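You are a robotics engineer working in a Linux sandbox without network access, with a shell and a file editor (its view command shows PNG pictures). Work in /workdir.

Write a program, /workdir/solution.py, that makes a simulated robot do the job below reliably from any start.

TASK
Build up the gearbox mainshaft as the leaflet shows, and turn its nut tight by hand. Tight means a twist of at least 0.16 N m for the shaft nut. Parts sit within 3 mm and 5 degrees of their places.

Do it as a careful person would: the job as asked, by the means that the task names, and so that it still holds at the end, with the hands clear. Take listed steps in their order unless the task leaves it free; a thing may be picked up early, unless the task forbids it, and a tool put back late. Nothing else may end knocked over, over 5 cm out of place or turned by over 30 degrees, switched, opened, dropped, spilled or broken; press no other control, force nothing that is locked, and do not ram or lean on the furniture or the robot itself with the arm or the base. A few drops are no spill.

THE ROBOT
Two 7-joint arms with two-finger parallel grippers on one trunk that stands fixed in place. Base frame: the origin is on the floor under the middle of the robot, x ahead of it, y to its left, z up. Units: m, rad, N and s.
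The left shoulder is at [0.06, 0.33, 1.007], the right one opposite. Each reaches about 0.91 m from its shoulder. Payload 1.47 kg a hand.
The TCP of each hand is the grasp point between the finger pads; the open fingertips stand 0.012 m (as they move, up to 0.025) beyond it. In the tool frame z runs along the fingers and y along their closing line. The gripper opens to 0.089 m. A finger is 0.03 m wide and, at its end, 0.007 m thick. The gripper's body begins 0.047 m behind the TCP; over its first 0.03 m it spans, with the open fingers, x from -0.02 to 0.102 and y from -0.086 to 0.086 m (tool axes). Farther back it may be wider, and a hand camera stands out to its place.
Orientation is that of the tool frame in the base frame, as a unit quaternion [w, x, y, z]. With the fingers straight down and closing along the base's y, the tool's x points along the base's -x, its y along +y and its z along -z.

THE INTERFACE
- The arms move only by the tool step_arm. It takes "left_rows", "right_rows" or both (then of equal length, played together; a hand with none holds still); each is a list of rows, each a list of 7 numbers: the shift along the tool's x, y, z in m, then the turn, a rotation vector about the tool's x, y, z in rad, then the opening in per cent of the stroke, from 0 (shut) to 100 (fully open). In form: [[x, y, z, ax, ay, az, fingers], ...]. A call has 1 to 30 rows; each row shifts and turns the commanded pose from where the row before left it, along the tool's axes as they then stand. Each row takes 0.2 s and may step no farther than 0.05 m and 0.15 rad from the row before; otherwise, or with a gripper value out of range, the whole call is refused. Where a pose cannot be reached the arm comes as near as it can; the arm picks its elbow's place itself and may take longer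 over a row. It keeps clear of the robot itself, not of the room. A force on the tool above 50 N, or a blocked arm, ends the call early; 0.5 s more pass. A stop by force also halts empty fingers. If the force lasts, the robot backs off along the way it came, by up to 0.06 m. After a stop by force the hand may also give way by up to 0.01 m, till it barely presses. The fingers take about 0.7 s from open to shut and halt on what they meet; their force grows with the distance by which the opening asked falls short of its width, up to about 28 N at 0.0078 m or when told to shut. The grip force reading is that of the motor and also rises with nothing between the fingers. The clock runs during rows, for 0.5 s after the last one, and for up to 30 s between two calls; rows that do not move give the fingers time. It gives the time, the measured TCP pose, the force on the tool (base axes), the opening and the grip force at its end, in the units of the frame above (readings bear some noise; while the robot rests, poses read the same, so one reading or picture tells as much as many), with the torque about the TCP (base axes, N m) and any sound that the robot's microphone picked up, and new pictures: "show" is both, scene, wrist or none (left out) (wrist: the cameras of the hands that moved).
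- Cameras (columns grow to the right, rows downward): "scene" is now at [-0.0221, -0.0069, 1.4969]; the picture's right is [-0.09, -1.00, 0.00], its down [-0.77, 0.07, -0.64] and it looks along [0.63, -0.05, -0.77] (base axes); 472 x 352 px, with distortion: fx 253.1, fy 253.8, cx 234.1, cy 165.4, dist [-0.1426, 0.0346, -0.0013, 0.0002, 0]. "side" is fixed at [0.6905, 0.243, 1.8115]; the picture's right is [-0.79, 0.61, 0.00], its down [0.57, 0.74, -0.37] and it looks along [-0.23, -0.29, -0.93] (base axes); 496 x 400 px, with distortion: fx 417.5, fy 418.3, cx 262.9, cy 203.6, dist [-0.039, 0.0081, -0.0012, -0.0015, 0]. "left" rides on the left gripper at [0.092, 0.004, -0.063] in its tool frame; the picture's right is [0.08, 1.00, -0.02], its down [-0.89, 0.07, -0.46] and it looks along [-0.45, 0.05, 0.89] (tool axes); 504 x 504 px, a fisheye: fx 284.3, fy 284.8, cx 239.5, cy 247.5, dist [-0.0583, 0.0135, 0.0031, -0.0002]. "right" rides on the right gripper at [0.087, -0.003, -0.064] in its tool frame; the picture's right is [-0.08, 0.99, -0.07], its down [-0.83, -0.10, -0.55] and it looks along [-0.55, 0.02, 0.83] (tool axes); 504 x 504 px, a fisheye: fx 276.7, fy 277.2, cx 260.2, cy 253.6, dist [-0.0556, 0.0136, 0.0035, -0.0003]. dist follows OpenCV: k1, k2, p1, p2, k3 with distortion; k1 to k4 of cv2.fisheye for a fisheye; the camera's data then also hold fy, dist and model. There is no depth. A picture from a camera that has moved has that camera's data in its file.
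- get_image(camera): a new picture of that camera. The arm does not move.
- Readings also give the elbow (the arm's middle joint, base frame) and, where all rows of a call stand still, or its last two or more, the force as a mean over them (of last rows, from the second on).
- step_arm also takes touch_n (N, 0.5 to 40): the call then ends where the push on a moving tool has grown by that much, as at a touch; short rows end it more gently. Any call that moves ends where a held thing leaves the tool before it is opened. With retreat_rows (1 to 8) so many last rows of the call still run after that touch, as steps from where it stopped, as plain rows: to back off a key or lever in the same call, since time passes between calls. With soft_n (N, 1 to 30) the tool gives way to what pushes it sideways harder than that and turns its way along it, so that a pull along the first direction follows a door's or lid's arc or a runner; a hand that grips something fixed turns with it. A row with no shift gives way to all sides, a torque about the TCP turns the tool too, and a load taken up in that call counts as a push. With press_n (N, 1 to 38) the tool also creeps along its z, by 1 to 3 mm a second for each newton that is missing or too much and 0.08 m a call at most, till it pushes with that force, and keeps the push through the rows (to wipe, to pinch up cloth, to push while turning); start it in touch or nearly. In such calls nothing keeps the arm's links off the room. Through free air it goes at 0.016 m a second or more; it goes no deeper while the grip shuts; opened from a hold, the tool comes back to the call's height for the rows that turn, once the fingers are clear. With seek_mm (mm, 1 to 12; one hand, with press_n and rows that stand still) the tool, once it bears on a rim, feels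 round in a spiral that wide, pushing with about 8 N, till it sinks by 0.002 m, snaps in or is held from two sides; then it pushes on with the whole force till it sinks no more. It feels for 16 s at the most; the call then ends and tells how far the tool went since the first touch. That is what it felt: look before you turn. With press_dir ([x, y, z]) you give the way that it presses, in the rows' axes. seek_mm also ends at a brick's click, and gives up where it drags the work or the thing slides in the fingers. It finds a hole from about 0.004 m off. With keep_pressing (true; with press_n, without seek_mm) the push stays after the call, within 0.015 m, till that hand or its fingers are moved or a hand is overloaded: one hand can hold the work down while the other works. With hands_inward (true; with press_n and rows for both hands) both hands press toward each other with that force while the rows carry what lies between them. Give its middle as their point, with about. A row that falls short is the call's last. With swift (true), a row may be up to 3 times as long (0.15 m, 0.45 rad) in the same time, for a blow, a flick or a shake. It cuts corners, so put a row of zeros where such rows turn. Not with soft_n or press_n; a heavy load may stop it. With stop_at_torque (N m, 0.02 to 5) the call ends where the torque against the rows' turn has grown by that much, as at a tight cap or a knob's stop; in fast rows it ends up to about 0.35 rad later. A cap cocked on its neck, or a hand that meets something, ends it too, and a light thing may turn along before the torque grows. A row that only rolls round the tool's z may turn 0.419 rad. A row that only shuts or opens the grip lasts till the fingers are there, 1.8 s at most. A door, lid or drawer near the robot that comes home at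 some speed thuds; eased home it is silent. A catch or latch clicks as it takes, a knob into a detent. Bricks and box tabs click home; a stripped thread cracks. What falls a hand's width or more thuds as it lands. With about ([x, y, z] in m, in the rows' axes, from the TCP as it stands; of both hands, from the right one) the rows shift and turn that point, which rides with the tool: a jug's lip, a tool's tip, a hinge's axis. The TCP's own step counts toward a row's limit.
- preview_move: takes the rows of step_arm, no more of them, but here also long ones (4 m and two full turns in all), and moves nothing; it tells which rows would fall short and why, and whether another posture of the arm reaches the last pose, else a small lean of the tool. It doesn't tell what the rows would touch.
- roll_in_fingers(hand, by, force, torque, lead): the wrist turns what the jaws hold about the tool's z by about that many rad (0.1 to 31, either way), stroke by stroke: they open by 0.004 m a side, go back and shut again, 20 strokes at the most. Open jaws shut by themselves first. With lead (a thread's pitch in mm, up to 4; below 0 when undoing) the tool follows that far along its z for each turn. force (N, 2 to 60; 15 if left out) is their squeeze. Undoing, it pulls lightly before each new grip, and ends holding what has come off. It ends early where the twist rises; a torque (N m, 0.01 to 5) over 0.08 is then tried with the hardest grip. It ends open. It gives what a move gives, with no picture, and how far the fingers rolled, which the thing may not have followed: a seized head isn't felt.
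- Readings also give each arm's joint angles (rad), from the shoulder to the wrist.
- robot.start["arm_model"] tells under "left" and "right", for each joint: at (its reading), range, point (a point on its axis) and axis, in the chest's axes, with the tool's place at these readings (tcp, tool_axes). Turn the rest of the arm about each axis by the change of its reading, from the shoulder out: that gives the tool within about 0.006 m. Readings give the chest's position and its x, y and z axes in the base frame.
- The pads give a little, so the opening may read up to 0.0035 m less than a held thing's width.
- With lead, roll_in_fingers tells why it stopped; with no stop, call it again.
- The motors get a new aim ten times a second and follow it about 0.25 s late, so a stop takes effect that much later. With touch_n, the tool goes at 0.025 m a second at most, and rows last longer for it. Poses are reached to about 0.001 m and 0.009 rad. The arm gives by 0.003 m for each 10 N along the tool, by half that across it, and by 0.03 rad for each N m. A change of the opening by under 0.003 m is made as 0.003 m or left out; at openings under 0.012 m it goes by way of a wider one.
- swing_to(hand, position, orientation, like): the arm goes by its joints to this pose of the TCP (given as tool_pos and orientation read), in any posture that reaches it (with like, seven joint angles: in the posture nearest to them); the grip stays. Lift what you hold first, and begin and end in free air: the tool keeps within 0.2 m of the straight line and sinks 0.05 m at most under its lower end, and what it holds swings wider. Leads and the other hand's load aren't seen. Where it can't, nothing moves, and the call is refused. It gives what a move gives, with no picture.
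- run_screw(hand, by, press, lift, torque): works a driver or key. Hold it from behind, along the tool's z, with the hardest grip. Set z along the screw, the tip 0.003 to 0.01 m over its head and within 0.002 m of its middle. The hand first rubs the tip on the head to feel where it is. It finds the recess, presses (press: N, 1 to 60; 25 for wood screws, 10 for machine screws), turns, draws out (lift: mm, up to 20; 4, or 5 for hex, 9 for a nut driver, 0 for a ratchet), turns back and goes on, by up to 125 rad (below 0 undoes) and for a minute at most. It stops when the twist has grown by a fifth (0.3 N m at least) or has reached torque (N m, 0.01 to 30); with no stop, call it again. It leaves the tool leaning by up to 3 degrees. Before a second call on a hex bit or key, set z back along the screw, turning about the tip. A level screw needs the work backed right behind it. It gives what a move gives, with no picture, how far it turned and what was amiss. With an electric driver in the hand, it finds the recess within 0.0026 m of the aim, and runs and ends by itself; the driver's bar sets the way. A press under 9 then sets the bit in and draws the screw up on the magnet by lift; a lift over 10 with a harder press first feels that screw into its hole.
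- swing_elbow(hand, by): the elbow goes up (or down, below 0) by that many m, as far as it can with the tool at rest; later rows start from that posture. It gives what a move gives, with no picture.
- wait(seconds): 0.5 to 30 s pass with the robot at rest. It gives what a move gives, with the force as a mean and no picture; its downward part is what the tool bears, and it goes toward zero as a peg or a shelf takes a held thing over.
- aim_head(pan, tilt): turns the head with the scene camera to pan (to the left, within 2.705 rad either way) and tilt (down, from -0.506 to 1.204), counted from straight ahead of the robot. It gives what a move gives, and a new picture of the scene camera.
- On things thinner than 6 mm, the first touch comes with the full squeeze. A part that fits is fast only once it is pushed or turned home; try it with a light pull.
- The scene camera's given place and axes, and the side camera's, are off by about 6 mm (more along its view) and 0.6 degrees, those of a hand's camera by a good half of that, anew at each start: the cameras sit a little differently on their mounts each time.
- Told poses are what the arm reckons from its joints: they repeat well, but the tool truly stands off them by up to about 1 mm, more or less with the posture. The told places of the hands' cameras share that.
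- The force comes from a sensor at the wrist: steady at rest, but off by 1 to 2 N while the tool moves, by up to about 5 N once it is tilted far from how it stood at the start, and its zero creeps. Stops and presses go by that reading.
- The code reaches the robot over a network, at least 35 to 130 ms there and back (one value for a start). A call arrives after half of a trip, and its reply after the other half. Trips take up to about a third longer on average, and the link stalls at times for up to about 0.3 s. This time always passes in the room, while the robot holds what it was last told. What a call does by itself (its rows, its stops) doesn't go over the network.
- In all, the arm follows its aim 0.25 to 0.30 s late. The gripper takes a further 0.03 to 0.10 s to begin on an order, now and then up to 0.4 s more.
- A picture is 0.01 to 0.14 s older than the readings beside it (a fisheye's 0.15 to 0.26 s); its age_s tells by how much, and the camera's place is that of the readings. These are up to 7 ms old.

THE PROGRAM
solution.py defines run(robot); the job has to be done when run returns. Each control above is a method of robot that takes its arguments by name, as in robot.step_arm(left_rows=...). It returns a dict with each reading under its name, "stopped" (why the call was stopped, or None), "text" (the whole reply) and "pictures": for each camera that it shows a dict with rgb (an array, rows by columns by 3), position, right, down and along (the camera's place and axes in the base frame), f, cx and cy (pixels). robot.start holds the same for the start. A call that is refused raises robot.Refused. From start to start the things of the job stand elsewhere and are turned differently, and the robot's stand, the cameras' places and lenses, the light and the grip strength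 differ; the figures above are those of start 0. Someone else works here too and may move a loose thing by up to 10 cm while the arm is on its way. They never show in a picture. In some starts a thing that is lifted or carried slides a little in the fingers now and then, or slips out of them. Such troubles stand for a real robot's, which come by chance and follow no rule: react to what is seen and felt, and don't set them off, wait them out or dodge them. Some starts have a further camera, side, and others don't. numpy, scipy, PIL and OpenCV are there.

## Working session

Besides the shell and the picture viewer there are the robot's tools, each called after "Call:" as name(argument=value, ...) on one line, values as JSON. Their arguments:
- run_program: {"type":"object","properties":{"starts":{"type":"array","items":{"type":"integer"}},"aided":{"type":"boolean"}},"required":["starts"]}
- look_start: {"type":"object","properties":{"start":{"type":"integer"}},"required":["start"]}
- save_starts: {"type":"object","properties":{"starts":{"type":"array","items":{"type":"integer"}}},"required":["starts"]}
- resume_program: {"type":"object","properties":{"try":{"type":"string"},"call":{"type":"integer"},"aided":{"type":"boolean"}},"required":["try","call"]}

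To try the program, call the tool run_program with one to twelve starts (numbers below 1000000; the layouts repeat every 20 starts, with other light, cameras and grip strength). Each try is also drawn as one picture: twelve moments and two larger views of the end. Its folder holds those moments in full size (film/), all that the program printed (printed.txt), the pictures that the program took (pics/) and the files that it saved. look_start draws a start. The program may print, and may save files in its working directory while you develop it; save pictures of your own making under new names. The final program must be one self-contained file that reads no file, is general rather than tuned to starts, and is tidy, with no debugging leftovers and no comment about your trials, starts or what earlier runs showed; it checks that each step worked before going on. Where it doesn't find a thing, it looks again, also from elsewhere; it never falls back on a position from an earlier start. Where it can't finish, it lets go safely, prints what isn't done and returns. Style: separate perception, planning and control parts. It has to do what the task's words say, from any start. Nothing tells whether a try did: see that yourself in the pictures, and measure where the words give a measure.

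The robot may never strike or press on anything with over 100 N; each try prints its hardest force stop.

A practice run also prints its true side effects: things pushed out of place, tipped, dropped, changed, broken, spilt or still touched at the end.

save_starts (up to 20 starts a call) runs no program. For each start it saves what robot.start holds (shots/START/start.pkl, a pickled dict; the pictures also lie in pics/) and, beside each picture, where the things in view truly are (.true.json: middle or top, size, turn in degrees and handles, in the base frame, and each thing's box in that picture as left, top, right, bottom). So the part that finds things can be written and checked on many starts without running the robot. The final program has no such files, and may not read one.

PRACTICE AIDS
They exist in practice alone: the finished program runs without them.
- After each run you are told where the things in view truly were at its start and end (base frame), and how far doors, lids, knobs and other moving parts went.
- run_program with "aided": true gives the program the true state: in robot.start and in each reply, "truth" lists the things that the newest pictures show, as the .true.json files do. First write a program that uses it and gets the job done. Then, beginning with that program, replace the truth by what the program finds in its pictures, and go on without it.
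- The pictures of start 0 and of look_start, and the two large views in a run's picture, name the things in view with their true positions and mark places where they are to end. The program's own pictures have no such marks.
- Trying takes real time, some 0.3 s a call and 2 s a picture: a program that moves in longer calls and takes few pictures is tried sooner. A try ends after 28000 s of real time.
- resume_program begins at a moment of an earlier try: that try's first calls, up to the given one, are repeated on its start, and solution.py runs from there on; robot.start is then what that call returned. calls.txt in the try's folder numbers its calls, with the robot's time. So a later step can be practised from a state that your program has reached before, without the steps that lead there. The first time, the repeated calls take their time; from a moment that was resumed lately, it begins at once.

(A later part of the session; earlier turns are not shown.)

Call:
run_program(starts=[236,216,212,215,300,301,302,303,304,306], aided=true)

```text
start 236: the program ran to its end; ended at 1014 s after 428 calls; force stops 0; side effects: none; picture: runs/029_start236/film.png
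truly, at the start (base frame, m): large bearing middle [0.444, -0.483, 0.742], turned 141.0 degrees; large gear middle [0.595, -0.039, 0.748], turned -81.0 degrees; synchro hub middle [0.47, -0.254, 0.747], turned -115.0 degrees; medium gear middle [0.606, 0.063, 0.746], turned -61.0 degrees; bronze spacer middle [0.713, 0.127, 0.741], turned 97.0 degrees; small gear middle [0.556, -0.211, 0.742], turned 79.0 degrees; small bearing middle [0.517, -0.397, 0.741], turned -116.0 degrees; synchro ring middle [0.456, -0.01, 0.739], turned -115.0 degrees; synchro ring middle [0.657, -0.507, 0.739], turned -134.0 degrees; shaft nut middle [0.492, 0.124, 0.742], turned 120.0 degrees; mainshaft leaflet middle [0.725, -0.215, 0.859], turned -98.0 degrees
truly, at the end (base frame, m): large bearing middle [0.579, -0.132, 0.771], turned -132.0 degrees; large gear middle [0.579, -0.132, 0.791], turned -19.0 degrees; synchro hub middle [0.579, -0.132, 0.815], turned -45.0 degrees; medium gear middle [0.579, -0.132, 0.837], turned -70.0 degrees; bronze spacer middle [0.579, -0.133, 0.854], turned -109.0 degrees; small gear middle [0.579, -0.132, 0.866], turned 159.0 degrees; small bearing middle [0.579, -0.132, 0.878], turned -73.0 degrees; synchro ring middle [0.579, -0.132, 0.803], turned -118.0 degrees; synchro ring middle [0.579, -0.132, 0.827], turned -102.0 degrees; shaft nut middle [0.579, -0.133, 0.891], turned -21.0 degrees
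synchro hub: it slipped out of the fingers; looking again
bronze spacer: it slipped out of the fingers; looking again
small gear: it slipped out of the fingers; looking again
The mainshaft is built up and its nut is tight.

start 216: the program ran to its end; ended at 930 s after 403 calls; force stops 0; side effects: none; picture: runs/029_start216/film.png
truly, at the start (base frame, m): large bearing middle [0.444, -0.483, 0.742], turned 141.0 degrees; large gear middle [0.595, -0.039, 0.748], turned -81.0 degrees; synchro hub middle [0.47, -0.254, 0.747], turned -115.0 degrees; medium gear middle [0.606, 0.063, 0.746], turned -61.0 degrees; bronze spacer middle [0.713, 0.127, 0.741], turned 97.0 degrees; small gear middle [0.556, -0.211, 0.742], turned 79.0 degrees; small bearing middle [0.517, -0.397, 0.741], turned -116.0 degrees; synchro ring middle [0.456, -0.01, 0.739], turned -115.0 degrees; synchro ring middle [0.657, -0.507, 0.739], turned -134.0 degrees; shaft nut middle [0.492, 0.124, 0.742], turned 120.0 degrees
truly, at the end (base frame, m): large bearing middle [0.579, -0.133, 0.771], turned -139.0 degrees; large gear middle [0.579, -0.133, 0.791], turned -35.0 degrees; synchro hub middle [0.579, -0.132, 0.815], turned -45.0 degrees; medium gear middle [0.579, -0.132, 0.837], turned -70.0 degrees; bronze spacer middle [0.579, -0.133, 0.854], turned 65.0 degrees; small gear middle [0.579, -0.133, 0.866], turned 158.0 degrees; small bearing middle [0.579, -0.133, 0.878], turned -76.0 degrees; synchro ring middle [0.579, -0.133, 0.803], turned -112.0 degrees; synchro ring middle [0.579, -0.132, 0.827], turned -102.0 degrees; shaft nut middle [0.579, -0.133, 0.891], turned -18.0 degrees
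synchro ring: the fingers did not close on it; looking again
shaft nut: it slipped out of the fingers; looking again
The mainshaft is built up and its nut is tight.

start 212: the program ran to its end; ended at 655 s after 269 calls; force stops 0; side effects: none; picture: runs/029_start212/film.png
truly, at the start (base frame, m): large bearing middle [0.485, 0.162, 0.755], turned -98.0 degrees; large gear middle [0.368, -0.238, 0.76], turned -63.0 degrees; synchro hub middle [0.544, -0.397, 0.76], turned 85.0 degrees; medium gear middle [0.363, 0.004, 0.758], turned 90.0 degrees; bronze spacer middle [0.445, 0.033, 0.754], turned -56.0 degrees; small gear middle [0.518, 0.081, 0.755], turned 72.0 degrees; small bearing middle [0.377, -0.066, 0.754], turned 54.0 degrees; synchro ring middle [0.554, -0.176, 0.752], turned 110.0 degrees; synchro ring middle [0.704, 0.192, 0.752], turned 109.0 degrees; shaft nut middle [0.449, -0.322, 0.754], turned -138.0 degrees
truly, at the end (base frame, m): large bearing middle [0.49, -0.097, 0.784], turned -127.0 degrees; large gear middle [0.491, -0.097, 0.805], turned -31.0 degrees; synchro hub middle [0.49, -0.097, 0.829], turned 147.0 degrees; medium gear middle [0.491, -0.097, 0.852], turned 91.0 degrees; bronze spacer middle [0.491, -0.097, 0.869], turned -76.0 degrees; small gear middle [0.491, -0.097, 0.882], turned 57.0 degrees; small bearing middle [0.491, -0.097, 0.894], turned 49.0 degrees; synchro ring middle [0.49, -0.097, 0.817], turned -140.0 degrees; synchro ring middle [0.49, -0.097, 0.841], turned 93.0 degrees; shaft nut middle [0.49, -0.097, 0.908], turned 68.0 degrees
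The mainshaft is built up and its nut is tight.

start 215: the program ran to its end; ended at 1124 s after 483 calls; force stops 0; side effects: none; picture: runs/029_start215/film.png
truly, at the start (base frame, m): large bearing middle [0.49, 0.075, 0.747], turned -41.0 degrees; large gear middle [0.47, 0.204, 0.752], turned 54.0 degrees; synchro hub middle [0.523, -0.087, 0.752], turned -3.0 degrees; medium gear middle [0.557, 0.182, 0.75], turned -75.0 degrees; bronze spacer middle [0.614, -0.278, 0.745], turned -111.0 degrees; small gear middle [0.794, -0.367, 0.746], turned -125.0 degrees; small bearing middle [0.575, -0.205, 0.745], turned 35.0 degrees; synchro ring middle [0.546, -0.418, 0.743], turned 105.0 degrees; synchro ring middle [0.651, 0.045, 0.743], turned 101.0 degrees; shaft nut middle [0.722, 0.287, 0.746], turned -140.0 degrees
truly, at the end (base frame, m): large bearing middle [0.627, -0.086, 0.777], turned -88.0 degrees; large gear middle [0.627, -0.086, 0.797], turned -45.0 degrees; synchro hub middle [0.627, -0.086, 0.822], turned 6.0 degrees; medium gear middle [0.627, -0.086, 0.846], turned 138.0 degrees; bronze spacer middle [0.627, -0.086, 0.863], turned -90.0 degrees; small gear middle [0.627, -0.086, 0.875], turned -96.0 degrees; small bearing middle [0.627, -0.086, 0.888], turned 46.0 degrees; synchro ring middle [0.627, -0.086, 0.81], turned 159.0 degrees; synchro ring middle [0.627, -0.086, 0.834], turned 119.0 degrees; shaft nut middle [0.627, -0.086, 0.902], turned -157.0 degrees
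large bearing: it slipped out of the fingers; looking again
large bearing: it may not be home; looking again
medium gear: it slipped out of the fingers; looking again
The mainshaft is built up and its nut is tight.

start 300: the program ran to its end; ended at 1014 s after 463 calls; force stops 0; side effects: none; picture: runs/029_start300/film.png
truly, at the start (base frame, m): large bearing middle [0.573, 0.292, 0.748], turned 165.0 degrees; large gear middle [0.566, -0.267, 0.754], turned 69.0 degrees; synchro hub middle [0.524, -0.015, 0.753], turned 173.0 degrees; medium gear middle [0.642, -0.419, 0.752], turned 76.0 degrees; bronze spacer middle [0.57, 0.058, 0.747], turned 49.0 degrees; small gear middle [0.453, 0.114, 0.748], turned 10.0 degrees; small bearing middle [0.66, -0.205, 0.747], turned 107.0 degrees; synchro ring middle [0.486, -0.131, 0.745], turned 129.0 degrees; synchro ring middle [0.643, -0.309, 0.745], turned -148.0 degrees; shaft nut middle [0.726, 0.189, 0.748], turned -156.0 degrees
truly, at the end (base frame, m): large bearing middle [0.614, -0.117, 0.777], turned 116.0 degrees; large gear middle [0.614, -0.116, 0.797], turned 103.0 degrees; synchro hub middle [0.613, -0.116, 0.821], turned 168.0 degrees; medium gear middle [0.613, -0.117, 0.844], turned 102.0 degrees; bronze spacer middle [0.614, -0.116, 0.86], turned 29.0 degrees; small gear middle [0.614, -0.116, 0.872], turned -23.0 degrees; small bearing middle [0.614, -0.116, 0.885], turned 150.0 degrees; synchro ring middle [0.614, -0.117, 0.833], turned 131.0 degrees; synchro ring middle [0.614, -0.116, 0.809], turned -111.0 degrees; shaft nut middle [0.614, -0.117, 0.898], turned -180.0 degrees
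large bearing: it slipped out of the fingers; looking again
synchro ring: it slipped out of the fingers; looking again
small gear: it slipped out of the fingers; looking again
small bearing: it slipped out of the fingers; looking again
The mainshaft is built up and its nut is tight.

start 301: the program ran to its end; ended at 711 s after 307 calls; force stops 0; side effects: none; picture: runs/029_start301/film.png
truly, at the start (base frame, m): large bearing middle [0.44, -0.05, 0.741], turned 3.0 degrees; large gear middle [0.394, 0.3, 0.746], turned -90.0 degrees; synchro hub middle [0.525, -0.081, 0.745], turned 73.0 degrees; medium gear middle [0.641, -0.226, 0.744], turned 98.0 degrees; bronze spacer middle [0.412, 0.03, 0.739], turned 150.0 degrees; small gear middle [0.551, 0.165, 0.74], turned -56.0 degrees; small bearing middle [0.472, -0.211, 0.739], turned -127.0 degrees; synchro ring middle [0.631, -0.028, 0.737], turned 11.0 degrees; synchro ring middle [0.566, 0.405, 0.737], turned 176.0 degrees; shaft nut middle [0.489, 0.267, 0.74], turned 173.0 degrees
truly, at the end (base frame, m): large bearing middle [0.552, 0.043, 0.77], turned 8.0 degrees; large gear middle [0.552, 0.043, 0.789], turned -151.0 degrees; synchro hub middle [0.552, 0.043, 0.814], turned 104.0 degrees; medium gear middle [0.551, 0.043, 0.836], turned 129.0 degrees; bronze spacer middle [0.552, 0.043, 0.853], turned 148.0 degrees; small gear middle [0.552, 0.043, 0.865], turned -76.0 degrees; small bearing middle [0.551, 0.043, 0.878], turned -94.0 degrees; synchro ring middle [0.551, 0.044, 0.825], turned 49.0 degrees; synchro ring middle [0.552, 0.043, 0.802], turned 100.0 degrees; shaft nut middle [0.552, 0.043, 0.89], turned -48.0 degrees
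The mainshaft is built up and its nut is tight.

start 302: the program ran to its end; ended at 914 s after 417 calls; force stops 0; side effects: none; picture: runs/029_start302/film.png
truly, at the start (base frame, m): large bearing middle [0.413, 0.243, 0.75], turned -164.0 degrees; large gear middle [0.504, 0.253, 0.755], turned 167.0 degrees; synchro hub middle [0.564, -0.009, 0.754], turned -38.0 degrees; medium gear middle [0.373, 0.354, 0.753], turned 113.0 degrees; bronze spacer middle [0.556, -0.277, 0.748], turned 110.0 degrees; small gear middle [0.51, -0.099, 0.749], turned 103.0 degrees; small bearing middle [0.422, 0.067, 0.748], turned -116.0 degrees; synchro ring middle [0.434, -0.024, 0.746], turned 61.0 degrees; synchro ring middle [0.45, 0.357, 0.746], turned -53.0 degrees; shaft nut middle [0.628, -0.179, 0.749], turned 132.0 degrees
truly, at the end (base frame, m): large bearing middle [0.513, 0.097, 0.779], turned 173.0 degrees; large gear middle [0.513, 0.096, 0.799], turned 137.0 degrees; synchro hub middle [0.513, 0.097, 0.823], turned -28.0 degrees; medium gear middle [0.513, 0.096, 0.846], turned 43.0 degrees; bronze spacer middle [0.513, 0.097, 0.862], turned 166.0 degrees; small gear middle [0.513, 0.096, 0.874], turned 127.0 degrees; small bearing middle [0.514, 0.096, 0.887], turned -115.0 degrees; synchro ring middle [0.513, 0.097, 0.811], turned 56.0 degrees; synchro ring middle [0.513, 0.096, 0.835], turned -106.0 degrees; shaft nut middle [0.513, 0.096, 0.9], turned -119.0 degrees
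synchro ring: the fingers did not close on it; looking again
small gear: it slipped out of the fingers; looking again
small bearing: it slipped out of the fingers; looking again
small bearing: it slipped out of the fingers; looking again
The mainshaft is built up and its nut is tight.

start 303: the program ran to its end; ended at 846 s after 341 calls; force stops 0; side effects: none; picture: runs/029_start303/film.png
truly, at the start (base frame, m): large bearing middle [0.597, 0.321, 0.751], turned 146.0 degrees; large gear middle [0.662, 0.003, 0.756], turned 103.0 degrees; synchro hub middle [0.633, 0.217, 0.756], turned -44.0 degrees; medium gear middle [0.722, -0.208, 0.754], turned -123.0 degrees; bronze spacer middle [0.682, -0.094, 0.749], turned 64.0 degrees; small gear middle [0.735, 0.449, 0.75], turned 147.0 degrees; small bearing middle [0.488, 0.218, 0.749], turned -77.0 degrees; synchro ring middle [0.52, 0.024, 0.747], turned -46.0 degrees; synchro ring middle [0.549, -0.196, 0.747], turned -68.0 degrees; shaft nut middle [0.529, 0.385, 0.75], turned 160.0 degrees
truly, at the end (base frame, m): large bearing middle [0.624, 0.108, 0.78], turned 93.0 degrees; large gear middle [0.624, 0.108, 0.801], turned 68.0 degrees; synchro hub middle [0.624, 0.108, 0.825], turned -112.0 degrees; medium gear middle [0.624, 0.109, 0.848], turned -94.0 degrees; bronze spacer middle [0.624, 0.108, 0.865], turned 83.0 degrees; small gear middle [0.624, 0.108, 0.878], turned 119.0 degrees; small bearing middle [0.624, 0.108, 0.891], turned -96.0 degrees; synchro ring middle [0.624, 0.108, 0.813], turned -51.0 degrees; synchro ring middle [0.624, 0.108, 0.837], turned -27.0 degrees; shaft nut middle [0.624, 0.108, 0.904], turned -138.0 degrees
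small gear: it is no longer where it was; looking again
The mainshaft is built up and its nut is tight.

start 304: the program ran to its end; ended at 983 s after 424 calls; force stops 0; side effects: none; picture: runs/029_start304/film.png
truly, at the start (base frame, m): large bearing middle [0.564, 0.29, 0.752], turned -171.0 degrees; large gear middle [0.603, 0.014, 0.757], turned -118.0 degrees; synchro hub middle [0.53, 0.519, 0.757], turned 63.0 degrees; medium gear middle [0.637, 0.225, 0.755], turned -75.0 degrees; bronze spacer middle [0.692, -0.06, 0.751], turned -24.0 degrees; small gear middle [0.468, 0.036, 0.752], turned -48.0 degrees; small bearing middle [0.576, -0.139, 0.751], turned -33.0 degrees; synchro ring middle [0.39, 0.199, 0.749], turned -65.0 degrees; synchro ring middle [0.475, 0.218, 0.749], turned 35.0 degrees; shaft nut middle [0.476, 0.372, 0.751], turned -132.0 degrees
truly, at the end (base frame, m): large bearing middle [0.569, 0.163, 0.781], turned -38.0 degrees; large gear middle [0.568, 0.163, 0.801], turned -149.0 degrees; synchro hub middle [0.569, 0.163, 0.826], turned -40.0 degrees; medium gear middle [0.569, 0.163, 0.849], turned 145.0 degrees; bronze spacer middle [0.569, 0.163, 0.866], turned -14.0 degrees; small gear middle [0.569, 0.163, 0.878], turned -28.0 degrees; small bearing middle [0.569, 0.163, 0.891], turned -2.0 degrees; synchro ring middle [0.569, 0.163, 0.814], turned -134.0 degrees; synchro ring middle [0.569, 0.163, 0.838], turned 24.0 degrees; shaft nut middle [0.569, 0.163, 0.904], turned 173.0 degrees
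large gear: it slipped out of the fingers; looking again
synchro hub: it slipped out of the fingers; looking again
small bearing: it slipped out of the fingers; looking again
shaft nut: it slipped out of the fingers; looking again
The mainshaft is built up and its nut is tight.

start 306: the program ran to its end; ended at 760 s after 311 calls; force stops 0; side effects: none; picture: runs/029_start306/film.png
truly, at the start (base frame, m): large bearing middle [0.578, 0.357, 0.745], turned -43.0 degrees; large gear middle [0.643, -0.075, 0.75], turned -112.0 degrees; synchro hub middle [0.569, 0.185, 0.75], turned 47.0 degrees; medium gear middle [0.557, -0.139, 0.749], turned -34.0 degrees; bronze spacer middle [0.691, -0.292, 0.744], turned -158.0 degrees; small gear middle [0.635, 0.014, 0.745], turned -163.0 degrees; small bearing middle [0.5, 0.306, 0.744], turned 84.0 degrees; synchro ring middle [0.691, -0.173, 0.742], turned -145.0 degrees; synchro ring middle [0.461, 0.439, 0.742], turned 152.0 degrees; shaft nut middle [0.463, 0.156, 0.744], turned 79.0 degrees
truly, at the end (base frame, m): large bearing middle [0.61, 0.104, 0.775], turned -91.0 degrees; large gear middle [0.61, 0.104, 0.795], turned -80.0 degrees; synchro hub middle [0.61, 0.104, 0.82], turned -2.0 degrees; medium gear middle [0.61, 0.104, 0.842], turned -13.0 degrees; bronze spacer middle [0.61, 0.104, 0.859], turned -118.0 degrees; small gear middle [0.61, 0.104, 0.872], turned 168.0 degrees; small bearing middle [0.61, 0.104, 0.885], turned 54.0 degrees; synchro ring middle [0.61, 0.104, 0.831], turned -103.0 degrees; synchro ring middle [0.61, 0.104, 0.807], turned 86.0 degrees; shaft nut middle [0.61, 0.104, 0.898], turned 141.0 degrees
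The mainshaft is built up and its nut is tight.
```

```bash
cd /workdir && cat src/a_model.py src/p_control.py
```

```text
"""Builds up the gearbox mainshaft in the leaflet's order and turns its nut tight.

Sections: models (shapes of the parts, the stand and the hand), perception, planning,
control, and the job that ties them together.  Metres, radians and newtons throughout.
"""
import collections
import contextlib
import functools
import itertools
import operator
from dataclasses import dataclass, field, replace

import cv2
import numpy as np
from scipy.optimize import least_squares, linear_sum_assignment
from scipy.spatial import KDTree
from scipy.spatial.transform import Rotation

# ======================================================================================
# Models
# ======================================================================================

MM = 0.001
UP = np.array([0.0, 0.0, 1.0])
SIDES = {"left": 1.0, "right": -1.0}
BENCH_HEIGHT = 0.74     # only to begin the search; the true height is measured
LEVEL = 0.1             # a part that tilts by less counts as level
STROKE = 0.089          # widest opening of a hand
PALM = 0.047            # from the TCP back to the gripper's body
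PAD = 0.015             # half the width of a finger


def turn(vector):
    return Rotation.from_rotvec(vector).as_matrix()


def turn_vector(matrix):
    return Rotation.from_matrix(matrix).as_rotvec()


def unit(vectors):
    return vectors / np.linalg.norm(vectors, axis=-1, keepdims=True)


def apart(a, b):
    """Distance in the ground plan."""
    return np.linalg.norm((np.asarray(a)[..., :2] - np.asarray(b)[..., :2]), axis=-1)


def azimuth(vector):
    return np.arctan2(vector[1], vector[0])


def attitude(heading, lean=0.0):
    """Tool axes with the fingers down, leaning toward the heading, the camera behind."""
    return turn(heading * UP) @ turn([0.0, -lean, 0.0]) @ np.diag([-1.0, 1.0, -1.0])


def finger_reach(opening):
    """How far the fingertips stand beyond the TCP; they swing on 55 mm links."""
    return np.sqrt(0.055 ** 2 - (opening / 2 - 0.009) ** 2) - 0.030


@dataclass(frozen=True, eq=False)
class Pose:
    at: np.ndarray
    axes: np.ndarray = field(default_factory=lambda: np.eye(3))

    def __matmul__(self, other):
        return Pose(self.outer(other.at), self.axes @ other.axes)

    def inverse(self):
        return Pose(-self.at @ self.axes, self.axes.T)

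    def outer(self, points):
        return self.at + np.asarray(points) @ self.axes.T

    def inner(self, points):
        return (np.asarray(points) - self.at) @ self.axes

    def shifted(self, by):
        return Pose(self.at + by, self.axes)

    def at_height(self, z):
        return self.shifted((z - self.at[2]) * UP)

    def steps_to(self, goal, stride, swing=0.14):
        """Evenly spaced poses on the straight way to the goal, ending with it."""
        way, twist = goal.at - self.at, turn_vector(self.axes.T @ goal.axes)
        count = int(max(np.linalg.norm(way) / stride, np.linalg.norm(twist) / swing)) + 1
        return [Pose(self.at + way * i / count, self.axes @ turn(twist * i / count))
                for i in range(1, count + 1)]


FINGER_EDGES = np.array([[(-14.1, 0, -33), (-14.1, 0, -5)], [(-11.5, 0, -1.7), (11.5, 0, -1.7)],
                         [(14.5, 3, -0.7), (14.5, 6.5, -0.7)], [(14.5, 7.8, -2), (14.5, 7.8, -15)],
                         [(9, 13, -17), (9, 13, -34)]]) * MM     # from the middle of a pad's end
FITTINGS = np.array([[(70, -22, -100), (103, 22, -59)],         # the hand's camera,
                     [(30, -22, -150), (114, 22, -78)],         # its bracket,
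                     [(-58, -19, -120), (-30, 19, -78)]]) * MM  # and the box on the other side
FOREARM = np.array([(0, 0), (0, 60), (70, 50), (150, 0), (240, 0)]) * MM    # from the wrist along axes 5 and 6


def hand_boxes(opening):
    """Lowest and highest corners, in tool axes, of boxes round fingers, links and body."""
    gap, tip = opening / 2, finger_reach(opening)
    boxes = [[(-0.020, -0.052, -0.075), (0.030, 0.052, -PALM)],
             [(-0.038, -0.052, -0.290), (0.038, 0.052, -0.075)]]
    for side in (1, -1):
        for thick, back, front in ((0.008, 0.012, 0.0), (0.015, 0.045, 0.012), (0.042, 0.09, 0.045)):
            boxes.append([(-PAD, side * gap, tip - back), (PAD, side * (gap + thick), tip - front)])
    return np.sort(np.array(boxes), axis=1)


# ======================================================================================
# Control
# ======================================================================================


class Trouble(Exception):
    """A step did not work."""


class Stuck(Exception):
    """The job cannot go on."""


class Hand:
    """Moves one hand, keeps track of its commanded pose and checks what it is told."""

    def __init__(self, robot, side):
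        self.robot, self.side = robot, side
        self.arm = Arm(robot.start, side)
        self._take(robot.start)
        self.aim, self.asked_opening = self.pose, self.opening
        self.holding = 0.0      # the width of what it holds
        self.lens = shift_lens(Pose(np.zeros(3)), [View(robot.start["pictures"][side], self.pose, self.opening)])

    def _take(self, reply):
        def read(name):
            return np.array(reply[f"{self.side}_{name}"], float)

        self.reply = reply
        self.pose = Pose(read("tool_pos"), Rotation.from_quat(np.roll(read("orientation"), -1)).as_matrix())
        self.force, self.torque = read("contact_force"), read("wrist_torque")
        self.joints, self.opening = read("joint angles"), float(read("grip_width"))

    def _call(self, control, **arguments):
        """Use a control that leaves the commanded pose where the hand ends."""
        try:
            self._take(control(**arguments))
        except self.robot.Refused as refusal:
            return f"refused: {refusal}"
        self.aim = self.pose
        if self.opening < self.holding - 4 * MM:
            self.holding = 0.0
            raise Trouble("it slipped out of the fingers")
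        return self.reply["stopped"]

    def _play(self, poses, **options):
        """Go through the poses, one to a row; gives the reason if it was stopped."""
        fingers = float(np.clip(100 * self.asked_opening / STROKE, 0, 100))
        for first in range(0, len(poses), 30):
            way = [self.aim] + poses[first:first + 30]
            steps = [a.inverse() @ b for a, b in zip(way, way[1:])]
            rows = [[*step.at.tolist(), *turn_vector(step.axes).tolist(), fingers] for step in steps]
            stopped = self._call(self.robot.step_arm, **{f"{self.side}_rows": rows}, **options)
            if stopped:
                return stopped
            if "press_n" not in options:
                lag = way[-1].inverse() @ self.pose
                twist = turn_vector(lag.axes)
                if np.linalg.norm(lag.at) > 6 * MM or np.linalg.norm(twist) > 0.04:
                    return "out of reach"
                self.aim = way[-1] @ Pose(0.4 * lag.at, turn(0.4 * twist))
        return None

    def move(self, poses):
        """Go through free air."""
        stopped = self._play(poses)
        if stopped:
            raise Trouble(f"the {self.side} hand did not arrive ({stopped})")

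    def travel(self, goal):
        self.move(self.arm.across(self.aim, goal))

    def head_for(self, goal):
        """Go as near to the goal as the arm gets."""
        self._play(self.arm.across(self.aim, goal))

    def go_home(self):
        """From above the work to the robot's side, into the posture that plans start from."""
        home = self.arm.home
        self.head_for(home)
        if abs(self.joints - self.arm.home_joints).max() > 0.1:
            self._call(self.robot.swing_to, hand=self.side, position=home.at.tolist(),
                       orientation=np.roll(Rotation.from_matrix(home.axes).as_quat(), 1).tolist(),
                       like=self.arm.home_joints.tolist())

    def rise(self, height):
        """Get up to that height, straight or else backward."""
        for way in (UP, self.aim.axes[:, 2], UP + unit((self.arm.pivots[0] - self.aim.at) * [1, 1, 0])):
            if self.pose.at[2] < height - 5 * MM:
                self._play(self.aim.steps_to(self.aim.shifted(way * (height - self.aim.at[2]) / way[2]), 0.03))
        if self.pose.at[2] < height - 20 * MM:
            raise Stuck(f"the {self.side} hand cannot get clear")

    def view(self):
        """The picture of the last reply, from where the camera truly sits."""
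        return View(self.reply["pictures"][self.side], self.pose, self.opening).correct(self.lens)

    def look(self):
        self._play([self.aim], show="wrist")
        return self.view()

    def go_straight(self, goal, stride=0.03):
        self.move(self.aim.steps_to(goal, stride))

    def feel_toward(self, goal, force, stride=3 * MM):
        """Go slowly to the goal; gives the reason if a touch of that force ended it."""
        return self._play(self.aim.steps_to(goal, stride), touch_n=force)

    def feel_down(self, height, force=4.0, stride=3 * MM):
        """Sink to that TCP height; tells whether something was touched before."""
        line = self.aim
        stopped = self.feel_toward(line.at_height(height), force, stride)
        if stopped and "row's line" in stopped:
            self.aim = line.at_height(self.pose.at[2])
        return bool(stopped)

    def _bear_down(self, poses, force, **options):
        """Press down on the way; a stop by touch then lets off the push, which would else remain."""
        self._play(poses, press_n=force, press_dir=(-UP @ self.aim.axes).tolist(), **options)
        self.feel_down(self.aim.at[2] - 3 * MM, force=1.0, stride=MM)

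    def seek(self):
        """Feel round in a spiral till the held part sinks."""
        self._bear_down([self.aim] * 2, 6.0, seek_mm=4.0)

    def wiggle(self, axis):
        """Press the held part down while turning it to and fro about an upright axis."""
        angles = 0.12 * np.sin(np.linspace(0, 4 * np.pi, 21))
        self._bear_down([Pose(axis, turn(angle * UP)) @ Pose(-axis) @ self.aim for angle in angles], 8.0)

    def sweep(self, goal):
        """Go slowly to the goal while pressing down lightly."""
        self._bear_down(self.aim.steps_to(goal, 2.2 * MM), 3.0)

    def open(self, width):
        self.holding, self.asked_opening = 0.0, min(width, STROKE)
        self._play([self.aim])

    def grip(self, width):
        """Shut the fingers with their full force on something that wide."""
        self.asked_opening = width - 12 * MM
        self._play([self.aim] * 2)
        if abs(self.opening - width) > 3 * MM:
            raise Trouble("the fingers did not close on it")
        self.holding = self.opening

    def screw(self, angle, torque):
        """Roll the nut in the fingers; gives how far, and whether that torque stopped it."""
        self.holding = 0.0
        stopped = self._call(self.robot.roll_in_fingers, hand=self.side, by=angle,
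                             lead=float(np.copysign(PITCH / MM, angle)), torque=torque)
        self.asked_opening = self.opening
        return self.reply.get("fingers rolled", 0.0), "rose to the torque" in (stopped or "")
```

```bash
cd /workdir && cat src/a_shapes.py src/b_camera.py
```

```text
def circle(radius, height, count):
    """Points and tangents of a level circle round the origin."""
    angle = np.arange(count) * 2 * np.pi / count
    outward = np.stack([np.cos(angle), np.sin(angle), 0 * angle], -1)
    return radius * outward + height * UP, np.cross(UP, outward)


STEEL, BRASS, RED, BLUE = (0.04, 0.16), (0.0, 0.55), (0.38, 0.6), (-0.07, -0.45)
HELIX = 0.4             # slant of the gears' teeth


class Shape:
    """A turned part, given in mm at nominal size with heights from its lower face.

    bore: radius of its hole.  hold: height of the fingertips when they grip it.
    drums: (radius, bottom, top) of the cylinders that make up its body.
    rims: (radius, height) of the circles that show as edges in a picture.
    tint: redness and warmth of its top face against the bench.
    teeth: how many it has, and (radius, height) of the circle that runs through them.
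    upright: for a part that lies on its wrong face, its shape the right way up.
    """

    def __init__(self, name, bore, hold, drums, rims, tint=STEEL, teeth=0, pitch_circle=(0, 0), upright=None):
        self.name, self.tint, self.teeth, self.upright = name, tint, teeth, upright or self
        self.bore, self.hold = bore * MM, hold * MM
        self.drums = np.array(drums, float) * MM
        self.rims, self.pitch_circle = np.array(rims) * MM, np.array(pitch_circle) * MM
        self.radius = self.drums[:, 0].max()
        self.height = self.drums[:, 2].max()

    def hides(self, points, eye, slack=1.0 * MM):
        """Which points the body covers for an eye, all in the shape's own frame."""
        rays = eye - points + 1e-12
        nearest = -(points * rays)[..., :2].sum(-1) / (rays ** 2)[..., :2].sum(-1)
        hidden = np.zeros(points.shape[:-1], bool)
        for radius, bottom, top in self.drums:
            ends = [(z - points[..., 2]) / rays[..., 2] for z in (bottom, top - slack)]
            enter, leave = np.clip(np.sort(ends, axis=0), 0.0, 1.0)
            radii = [apart(points, -rays * t[..., None])
                     for t in (enter, leave, np.clip(nearest, enter, leave))]
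            hidden |= ((leave > enter) & (np.min(radii, 0) < radius - slack)
                       & (np.max(radii, 0) > self.bore + slack))
        return hidden

    def outline(self, eye, on_edge):
        """Points and tangents of the edges that an eye sees."""
        if eye[2] < self.height / 2 and on_edge:
            other_face, flip = faces(self.upright)[-1 if self is self.upright else 0], np.array([1, -1, -1])
            points, tangents = other_face.outline(self.height * UP + eye * flip, on_edge)
            return self.height * UP + points * flip, tangents * flip
        pieces = [circle(radius, height, 36) for radius, height in self.rims]
        if self.teeth and on_edge:
            for height in self.pitch_circle[1] - np.array([2, 6.5, 11]) * MM:
                points, tangents = circle(self.radius - 0.5 * MM, height, 2 * self.teeth + 1)
                pieces.append((points, UP + HELIX * tangents))
        elif self.teeth:
            points, tangents = circle(*self.pitch_circle, 2 * self.teeth + 1)
            pieces.append((points, np.cross(tangents, UP)))
        across = unit(np.cross(UP, eye))
        for (radius, bottom, top), side in itertools.product(self.drums, (1, -1)):
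            heights = np.arange(bottom + 2 * MM, top - MM, 3 * MM)[:, None]
            pieces.append((side * radius * across + heights * UP, UP + 0 * heights))
        points, tangents = (np.vstack(column) for column in zip(*pieces))
        seen = ~self.hides(points, eye)
        return points[seen], tangents[seen]


LARGE_BEARING = Shape("large bearing", 12, 1, [(25, 0, 14.45)],
                      [(12.2, 13.2), (15.8, 14.4), (21.3, 14.4), (25, 13.9), (25, 0.3)], RED)
LARGE_GEAR = Shape("large gear", 12, 1, [(38, 0, 13.5), (24.5, 13.5, 21.5), (17, 21.5, 25.35)],
                   [(12.3, 23.8), (17.3, 25), (17.2, 21.8), (38.3, 0)], STEEL, 38, (36.7, 12.8))
RING = Shape("synchro ring", 17.7, 0.7, [(25, 2, 6), (23.5, 0, 7.95)],
             [(17.7, 6.8), (23.8, 7.4), (18.2, 0.7)], BRASS)
HUB = Shape("synchro hub", 12, 1.5,
            [(17, 0, 4), (28, 4, 7.5), (25, 7.5, 16.5), (28, 16.5, 20), (17, 20, 23.85)],
            [(12.1, 22.5), (17, 23.3), (16.8, 20.4), (28.2, 19.4), (27.6, 16.8), (27.6, 7.7), (27.4, 5)])
MEDIUM_GEAR = Shape("medium gear", 12, 7, [(17, 0, 4), (23, 4, 8), (27.7, 8, 21.45)],
                    [(12.1, 19.8), (13.2, 21.4)], STEEL, 28, (26.5, 20.9))
SPACER = Shape("bronze spacer", 12, 1.5, [(16.8, 0, 11.65)], [(12.3, 10), (16.8, 10.8), (16.9, 0), (12.1, 1)], BRASS)
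SMALL_GEAR = Shape("small gear", 9.7, 1.5, [(22.3, 0, 13.55)], [(9.9, 12), (11, 13.5)], STEEL, 21, (21, 13.2))
SMALL_BEARING = Shape("small bearing", 9.7, 1.5, [(20.2, 0, 11.65)],
                      [(9.8, 10), (11.8, 11.7), (17.2, 11.6), (20.3, 10.6), (20.4, 0.3)], BLUE)
NUT = Shape("shaft nut", 9.5, 3, [(17, 0, 12.6)], [(9.8, 11), (9.5, 1), (17.2, 12)], STEEL, 8, (16.3, 12.4))
UPTURNED = (
    Shape("large gear", 12, 10, [(17, 0, 3.85), (24.5, 3.85, 11.85), (38, 11.85, 25.35)],
          [(12.1, 23.7), (13.2, 25.3)], STEEL, 38, (36.7, 24.8), upright=LARGE_GEAR),
    Shape("medium gear", 12, 1, [(27.7, 0, 13.45), (23, 13.45, 17.45), (17, 17.45, 21.45)],
          [(12, 19.8), (16.3, 17), (23.6, 16.9)], STEEL, 28, (26.5, 12.9), upright=MEDIUM_GEAR))
SHAFT = Shape("shaft", 0, 0, [(28.5, 7, 23), (16, 23, 29.2), (11.8, 29.2, 121), (9.3, 121, 148), (9, 148, 161.3)],
              [(28.8, 23.5), (16.4, 27.2), (11.8, 28.5), (11.9, 120.8), (9.4, 124.5), (9.1, 147.7), (8.5, 161.2)])
SHAFT_END = Shape("shaft end", 0, 0, [(11.8, 100, 121), *SHAFT.drums[3:] / MM], SHAFT.rims[3:] / MM)
COLLAR = 29.2 * MM      # over the bench: the seat of the first part
BOSS = 3.9 * MM         # a synchro ring sinks this far over the boss of the part below it
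THREAD = 6.3 * MM       # the nut meets its thread this far over its seat
PITCH = 1.5 * MM
PLATE = np.array([47, 58, 12]) * MM
FRONT = 0.198           # from the bench's front edge to the stand
LEAFLET_SLOPE = 0.945
LEAFLET_ORDER = (LARGE_BEARING, LARGE_GEAR, RING, HUB, RING, MEDIUM_GEAR, SPACER, SMALL_GEAR,
                 SMALL_BEARING, NUT)


def faces(shape):
    """The shapes in which a part can lie on the bench."""
    return [shape, *(other for other in UPTURNED if other.upright is shape)]


@dataclass(frozen=True, eq=False)
class Thing:
    """A shape at its true size, with the pose of the middle of its lower face."""
    shape: Shape
    pose: Pose
    scale: float = 1.0

    @property
    def at(self):
        return self.pose.at

    @property
    def radius(self):
        return self.shape.radius * self.scale

    @property
    def height(self):
        return self.shape.height * self.scale

    @property
    def middle(self):
        return self.pose.outer(self.height / 2 * UP)

    @property
    def tilt(self):
        return np.arccos(np.clip(self.pose.axes[2, 2], -1.0, 1.0))

    @property
    def on_edge(self):
        return self.tilt > 1.0

    @property
    def lowest(self):
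        drums = self.shape.drums * self.scale
        return self.at[2] + (drums[:, 1:] * np.cos(self.tilt) - drums[:, :1] * np.sin(self.tilt)).min()

    def moved(self, by):
        return replace(self, pose=by @ self.pose)

    def hides(self, points, eye):
        return self.shape.hides(self.pose.inner(points) / self.scale, self.pose.inner(eye) / self.scale)

    def outline(self, eye):
        points, tangents = self.shape.outline(self.pose.inner(eye) / self.scale, self.on_edge)
        return self.pose.outer(points * self.scale), tangents @ self.pose.axes.T

    def skin(self):
        """Points all over its outer wall."""
        return self.pose.outer(self.scale * np.vstack(
            [circle(radius, height, int(radius / MM))[0] for radius, bottom, top in self.shape.drums
             for height in np.arange(top, bottom, -radius / 2)]))


@dataclass
class Bench:
    """What is known of the workplace."""
    plate: Pose
    leaflet: np.ndarray
    shaft: Thing
    loose: list = field(default_factory=list)
    stack: list = field(default_factory=list)
    failed: list = field(default_factory=list)      # poses of a hand that did not get the next part

    @property
    def height(self):
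        return self.shaft.at[2]

    @property
    def built(self):
        return [self.shaft, *self.stack]

    @property
    def wanted(self):
        """The shapes that have yet to go on, in their order."""
        return LEAFLET_ORDER[len(self.stack):]

    @property
    def lacks_next(self):
        """Whether a part of the next kind is unaccounted for."""
        return sum(map(self.is_next, self.loose)) < self.wanted.count(self.wanted[0])

    def is_next(self, part):
        return part.shape.upright is self.wanted[0]

    def on_shaft(self, part):
        return apart(part.at, self.shaft.at) < 8 * MM

    def inland(self, points):
        """How far points lie behind the bench's front edge."""
        return self.plate.inner(points)[..., 0] + FRONT

    def raised(self, part):
        return part.at[2] > self.height + 3.5 * MM

    def sunk(self, part):
        """Whether a part so placed would reach into the bench or the stand's base plate."""
        in_plate = (PLATE - abs(self.plate.inner(part.skin()))).min(1).max()
        return max(in_plate, self.height - part.lowest) > 4.5 * MM

    def has_failed(self, tool):
        return any(np.linalg.norm(tool.at - other.at) < 15 * MM
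                   and np.linalg.norm(turn_vector(tool.axes.T @ other.axes)) < 0.25 for other in self.failed)

    def note_seated(self):
        """Enter that the next part sits on its seat."""
        self.stack.append(self.seated(self.wanted[0]))
        self.loose = [part for part in self.loose if not self.on_shaft(part)]
        self.failed.clear()

    def seated(self, shape):
        """The shape as it would sit on top of the stack."""
        rise = COLLAR + sum(part.shape.height for part in self.stack if part.shape is not RING)
        rise -= BOSS if shape is RING else 0.0
        return Thing(shape, self.shaft.pose.shifted(rise * self.shaft.scale * UP), self.shaft.scale)

    def obstacles(self, without=None):
        """Points on everything that stands up from the bench."""
        plate = PLATE * list(itertools.product(np.linspace(-1, 1, 17), np.linspace(-1, 1, 21), [1.0]))
        things = [thing for thing in self.built + self.loose if thing is not without]
        return np.vstack([self.plate.outer(plate), self.leaflet, *(t.skin() for t in things)])

    def _tall(self):
        return KDTree(np.vstack([self.shaft.skin(), self.leaflet]))

    def headroom(self, points):
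        """How far points in the air are from the bench, the shaft and the leaflet."""
        return np.minimum(self._tall.query(points, distance_upper_bound=0.15)[0], points[..., 2] - self.height)

    def room(self, spots, part):
        """How far the part would stay from all else if it lay at each of the spots."""
        return KDTree(self.obstacles(without=part)[:, :2]).query(spots[..., :2])[0] - part.radius


# ======================================================================================
# Perception
# ======================================================================================

FINE = (1.3, 1.3, 0.7, 0.7)     # blurs in pixels
COARSE_TO_FINE = (3.0, 3.0, 2.0, 2.0, *FINE, 0.7, 0.7)
CELL = 2 * MM                   # the grain of a ground plan of the whole bench
ALIKE = 0.35                    # least likeness at which a part counts as found
# Ways for a part to rest: its tilt, in how many directions, and how many mm over the bench.
RESTS = ((0.0, 1, (0, 6, 12, 18, 24)), (0.3, 7, (0, 8)), (0.65, 10, (0,)), (np.pi / 2, 17, (0,)))
by_rating = operator.itemgetter(1)


def doubled_slopes(image):
    """Gradients as squared complex numbers, so that both sides of an edge count alike."""
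    return sum((cv2.Sobel(plane, -1, 1, 0) + 1j * cv2.Sobel(plane, -1, 0, 1)) ** 2
               for plane in np.moveaxis(image, 2, 0)) / 48


class View:
    """A picture with its camera; a hand's picture also knows the tool's pose and opening."""

    def __init__(self, picture, tool=None, opening=None):
        self.rgb = np.ascontiguousarray(picture["rgb"])
        axes = np.array([picture["right"], picture["down"], picture["along"]], float).T
        self.eye = self.told = Pose(np.array(picture["position"], float), turn(turn_vector(axes)))
        self.focal = np.array([picture["f"], picture.get("fy", picture["f"])])
        self.middle = np.array([picture["cx"], picture["cy"]])
        self.dist = np.array(picture.get("dist", np.zeros(5)), float)
        self.fisheye = picture.get("model") == "fisheye"
        self.tool, self.opening = tool, opening

    def correct(self, lens):
        """Apply the camera's true pose, given in the axes of its told one."""
        self.eye = self.told @ lens
        return self

    def project(self, points):
        x, y, z = np.moveaxis(self.eye.inner(points), -1, 0)
        k = self.dist
        if self.fisheye:
            off_axis = np.hypot(x, y) + 1e-12
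            angle = np.arctan2(off_axis, z)
            gain = angle * np.polyval([*k[3::-1], 1.0], angle ** 2) / off_axis
            u, v = x * gain, y * gain
        else:
            x, y = x / np.maximum(z, 1e-3), y / np.maximum(z, 1e-3)
            rr = x * x + y * y
            gain = np.polyval([k[4], k[1], k[0], 1.0], rr)
            u = x * gain + 2 * k[2] * x * y + k[3] * (rr + 2 * x * x)
            v = y * gain + 2 * k[3] * x * y + k[2] * (rr + 2 * y * y)
        return np.stack([u, v], -1) * self.focal + self.middle

    @staticmethod
    def _read(image, pixels):
        grid = pixels.astype(np.float32).reshape(-1, pixels.shape[-2], 2)
        values = cv2.remap(image, grid, None, cv2.INTER_LINEAR)
        return values.reshape(pixels.shape[:-1] + image.shape[2:])

    def colours(self, points):
        """Logarithm of red, green and blue where the points appear."""
        return np.log(self._read(self.rgb, self.project(points)).astype(np.float32) + 10)

    def shows(self, points, screens=()):
        """Which points are inside the picture, and behind neither a screen nor the own hand."""
        pixels = self.project(points)
        seen = ((pixels > 3) & (pixels < np.array(self.rgb.shape[1::-1]) - 4)).all(-1)
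        seen &= unit(self.eye.inner(points))[..., 2] > np.cos(0.98)
        if self.tool is not None:
            start = self.tool.inner(self.eye.at)
            rays = self.tool.inner(points) - start + 1e-12
            for low, high in hand_boxes(self.opening):
                a, b = (low - start) / rays, (high - start) / rays
                enter, leave = np.minimum(a, b).max(-1), np.maximum(a, b).min(-1)
                seen &= (enter > np.minimum(leave, 1.0)) | (leave < 0)
        for screen in screens:
            seen[seen] = ~screen.hides(points[seen], self.eye.at)
        return seen

    def edges(self):
        """Thin edges at twice the resolution, as byte vectors of twice their normal's angle."""
        image = cv2.resize(np.log(self.rgb + np.float32(25)), None, fx=2, fy=2, interpolation=cv2.INTER_CUBIC)
        slopes = doubled_slopes(cv2.GaussianBlur(image, (0, 0), 1.2, dst=image))
        power, angle = abs(slopes), np.angle(slopes) / 2
        v, u = np.indices(power.shape, np.float32, sparse=True)
        slopes *= 127 / (power + 0.025 ** 2)
        for way in (1, -1):
            slopes *= power >= cv2.remap(power, u + way * np.cos(angle), v + way * np.sin(angle), cv2.INTER_LINEAR)
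        return np.dstack([slopes.real.astype(np.int8), slopes.imag.astype(np.int8)])

    def edge_directions(self, points, tangents):
        along = self.project(points + 1e-4 * tangents) - self.project(points)
        doubled = 2 * np.arctan2(along[..., 1], along[..., 0])
        return -np.stack([np.cos(doubled), np.sin(doubled)], -1)

    def support(self, points, directions, blur):
        """Near 1 where an edge of that direction runs through a point, near 0 by chance."""
        pixels = self.project(points) * 2 + 0.5
        spots, size = pixels.reshape(-1, 2).T, np.array(self.edges.shape[1::-1])
        low = np.clip([row.min() - 6 * blur for row in spots], 0, size - 1).astype(int)
        high = np.clip([row.max() + 6 * blur + 2 for row in spots], low + 1, size).astype(int)
        patch = self.edges[low[1]:high[1], low[0]:high[0]] * np.float32(5 * blur / 127)
        found = self._read(cv2.GaussianBlur(patch, (0, 0), 2 * blur), pixels - low)
        return np.clip((found * directions).sum(-1), -1.0, 1.0)


def maximise(score, guess, spread, blurs=COARSE_TO_FINE, samples=200):
    """Cross-entropy search; score(trials, blur) rates many rows of parameters at once."""
    random = np.random.default_rng(0)
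    best, scatter = np.array(guess, float), np.diag(spread)
    for blur in blurs:
        trials = best + random.standard_normal((samples, len(best))) @ scatter.T
        trials[0] = best
        elite = trials[np.argsort(score(trials, blur))[-samples // 8:]] - best
        scatter = np.linalg.cholesky(elite.T @ elite / len(elite) + np.diag(spread) ** 2 * 1e-4)
        best = best + elite.mean(0)
    return best, float(score(best[None], blurs[-1])[0])


def straight_edges(lines, count=12):
    """Points and tangents along straight lines given by their ends."""
    lines = np.array(lines, float)
    points = np.linspace(lines[:, 0], lines[:, 1], count, axis=1).reshape(-1, 3)
    return points, np.repeat(unit(lines[:, 1] - lines[:, 0]), count, axis=0)


def shift_lens(lens, views):
    """Correct the place of a hand's camera by the edges of its own empty fingers."""
    outlines = []
    for view in views:
        lines = FINGER_EDGES + [0.0, view.opening / 2, finger_reach(view.opening)]
        points, tangents = straight_edges(view.tool.outer(np.vstack([lines, lines * [1, -1, 1]])))
        outlines.append((view.correct(lens), points, view.edge_directions(points, tangents)))

    def score(shifts, blur):
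        return np.mean([view.support(points - shifts[:, None] @ view.eye.axes.T, directions, blur).mean(1)
                        for view, points, directions in outlines], 0)

    return lens @ Pose(maximise(score, np.zeros(3), np.full(3, 5 * MM), samples=1500)[0])


def ground_plan(middle, half_sizes, step):
    """A level grid of points round the middle; rows run along x and columns along y."""
    x, y = np.meshgrid(*(np.arange(-half, half, step) for half in half_sizes), indexing="ij")
    return np.stack([x, y, 0 * x], -1) + middle


def blueness(views, grid):
    """How much bluer than the bench each point of a ground plan looks, over all views."""
    total, count = 0.0, 0
    for view in views:
        seen = view.shows(grid)
        blue = view.colours(grid) @ [-0.5, -0.5, 1.0]
        if seen.any():
            total = total + seen * np.clip(blue - np.percentile(blue[seen], 60), 0.0, 0.4)
            count = count + seen
    return total / np.maximum(count, 1)


def spot_stand(views):
    """Rough place of the stand, by its blue base plate; None if there is none to see."""
    step = 4 * MM
    grid = ground_plan([0.6, 0.0, BENCH_HEIGHT + PLATE[2] / 2], (0.35, 0.55), step)
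    blue = blueness(views, grid)
    size = int(2 * PLATE[0] / step)
    patch = cv2.blur(blue, (size, size)) - cv2.blur(blue, (2 * size, 2 * size))
    return grid.reshape(-1, 3)[patch.argmax()] if patch.max() > 0.06 else None
```

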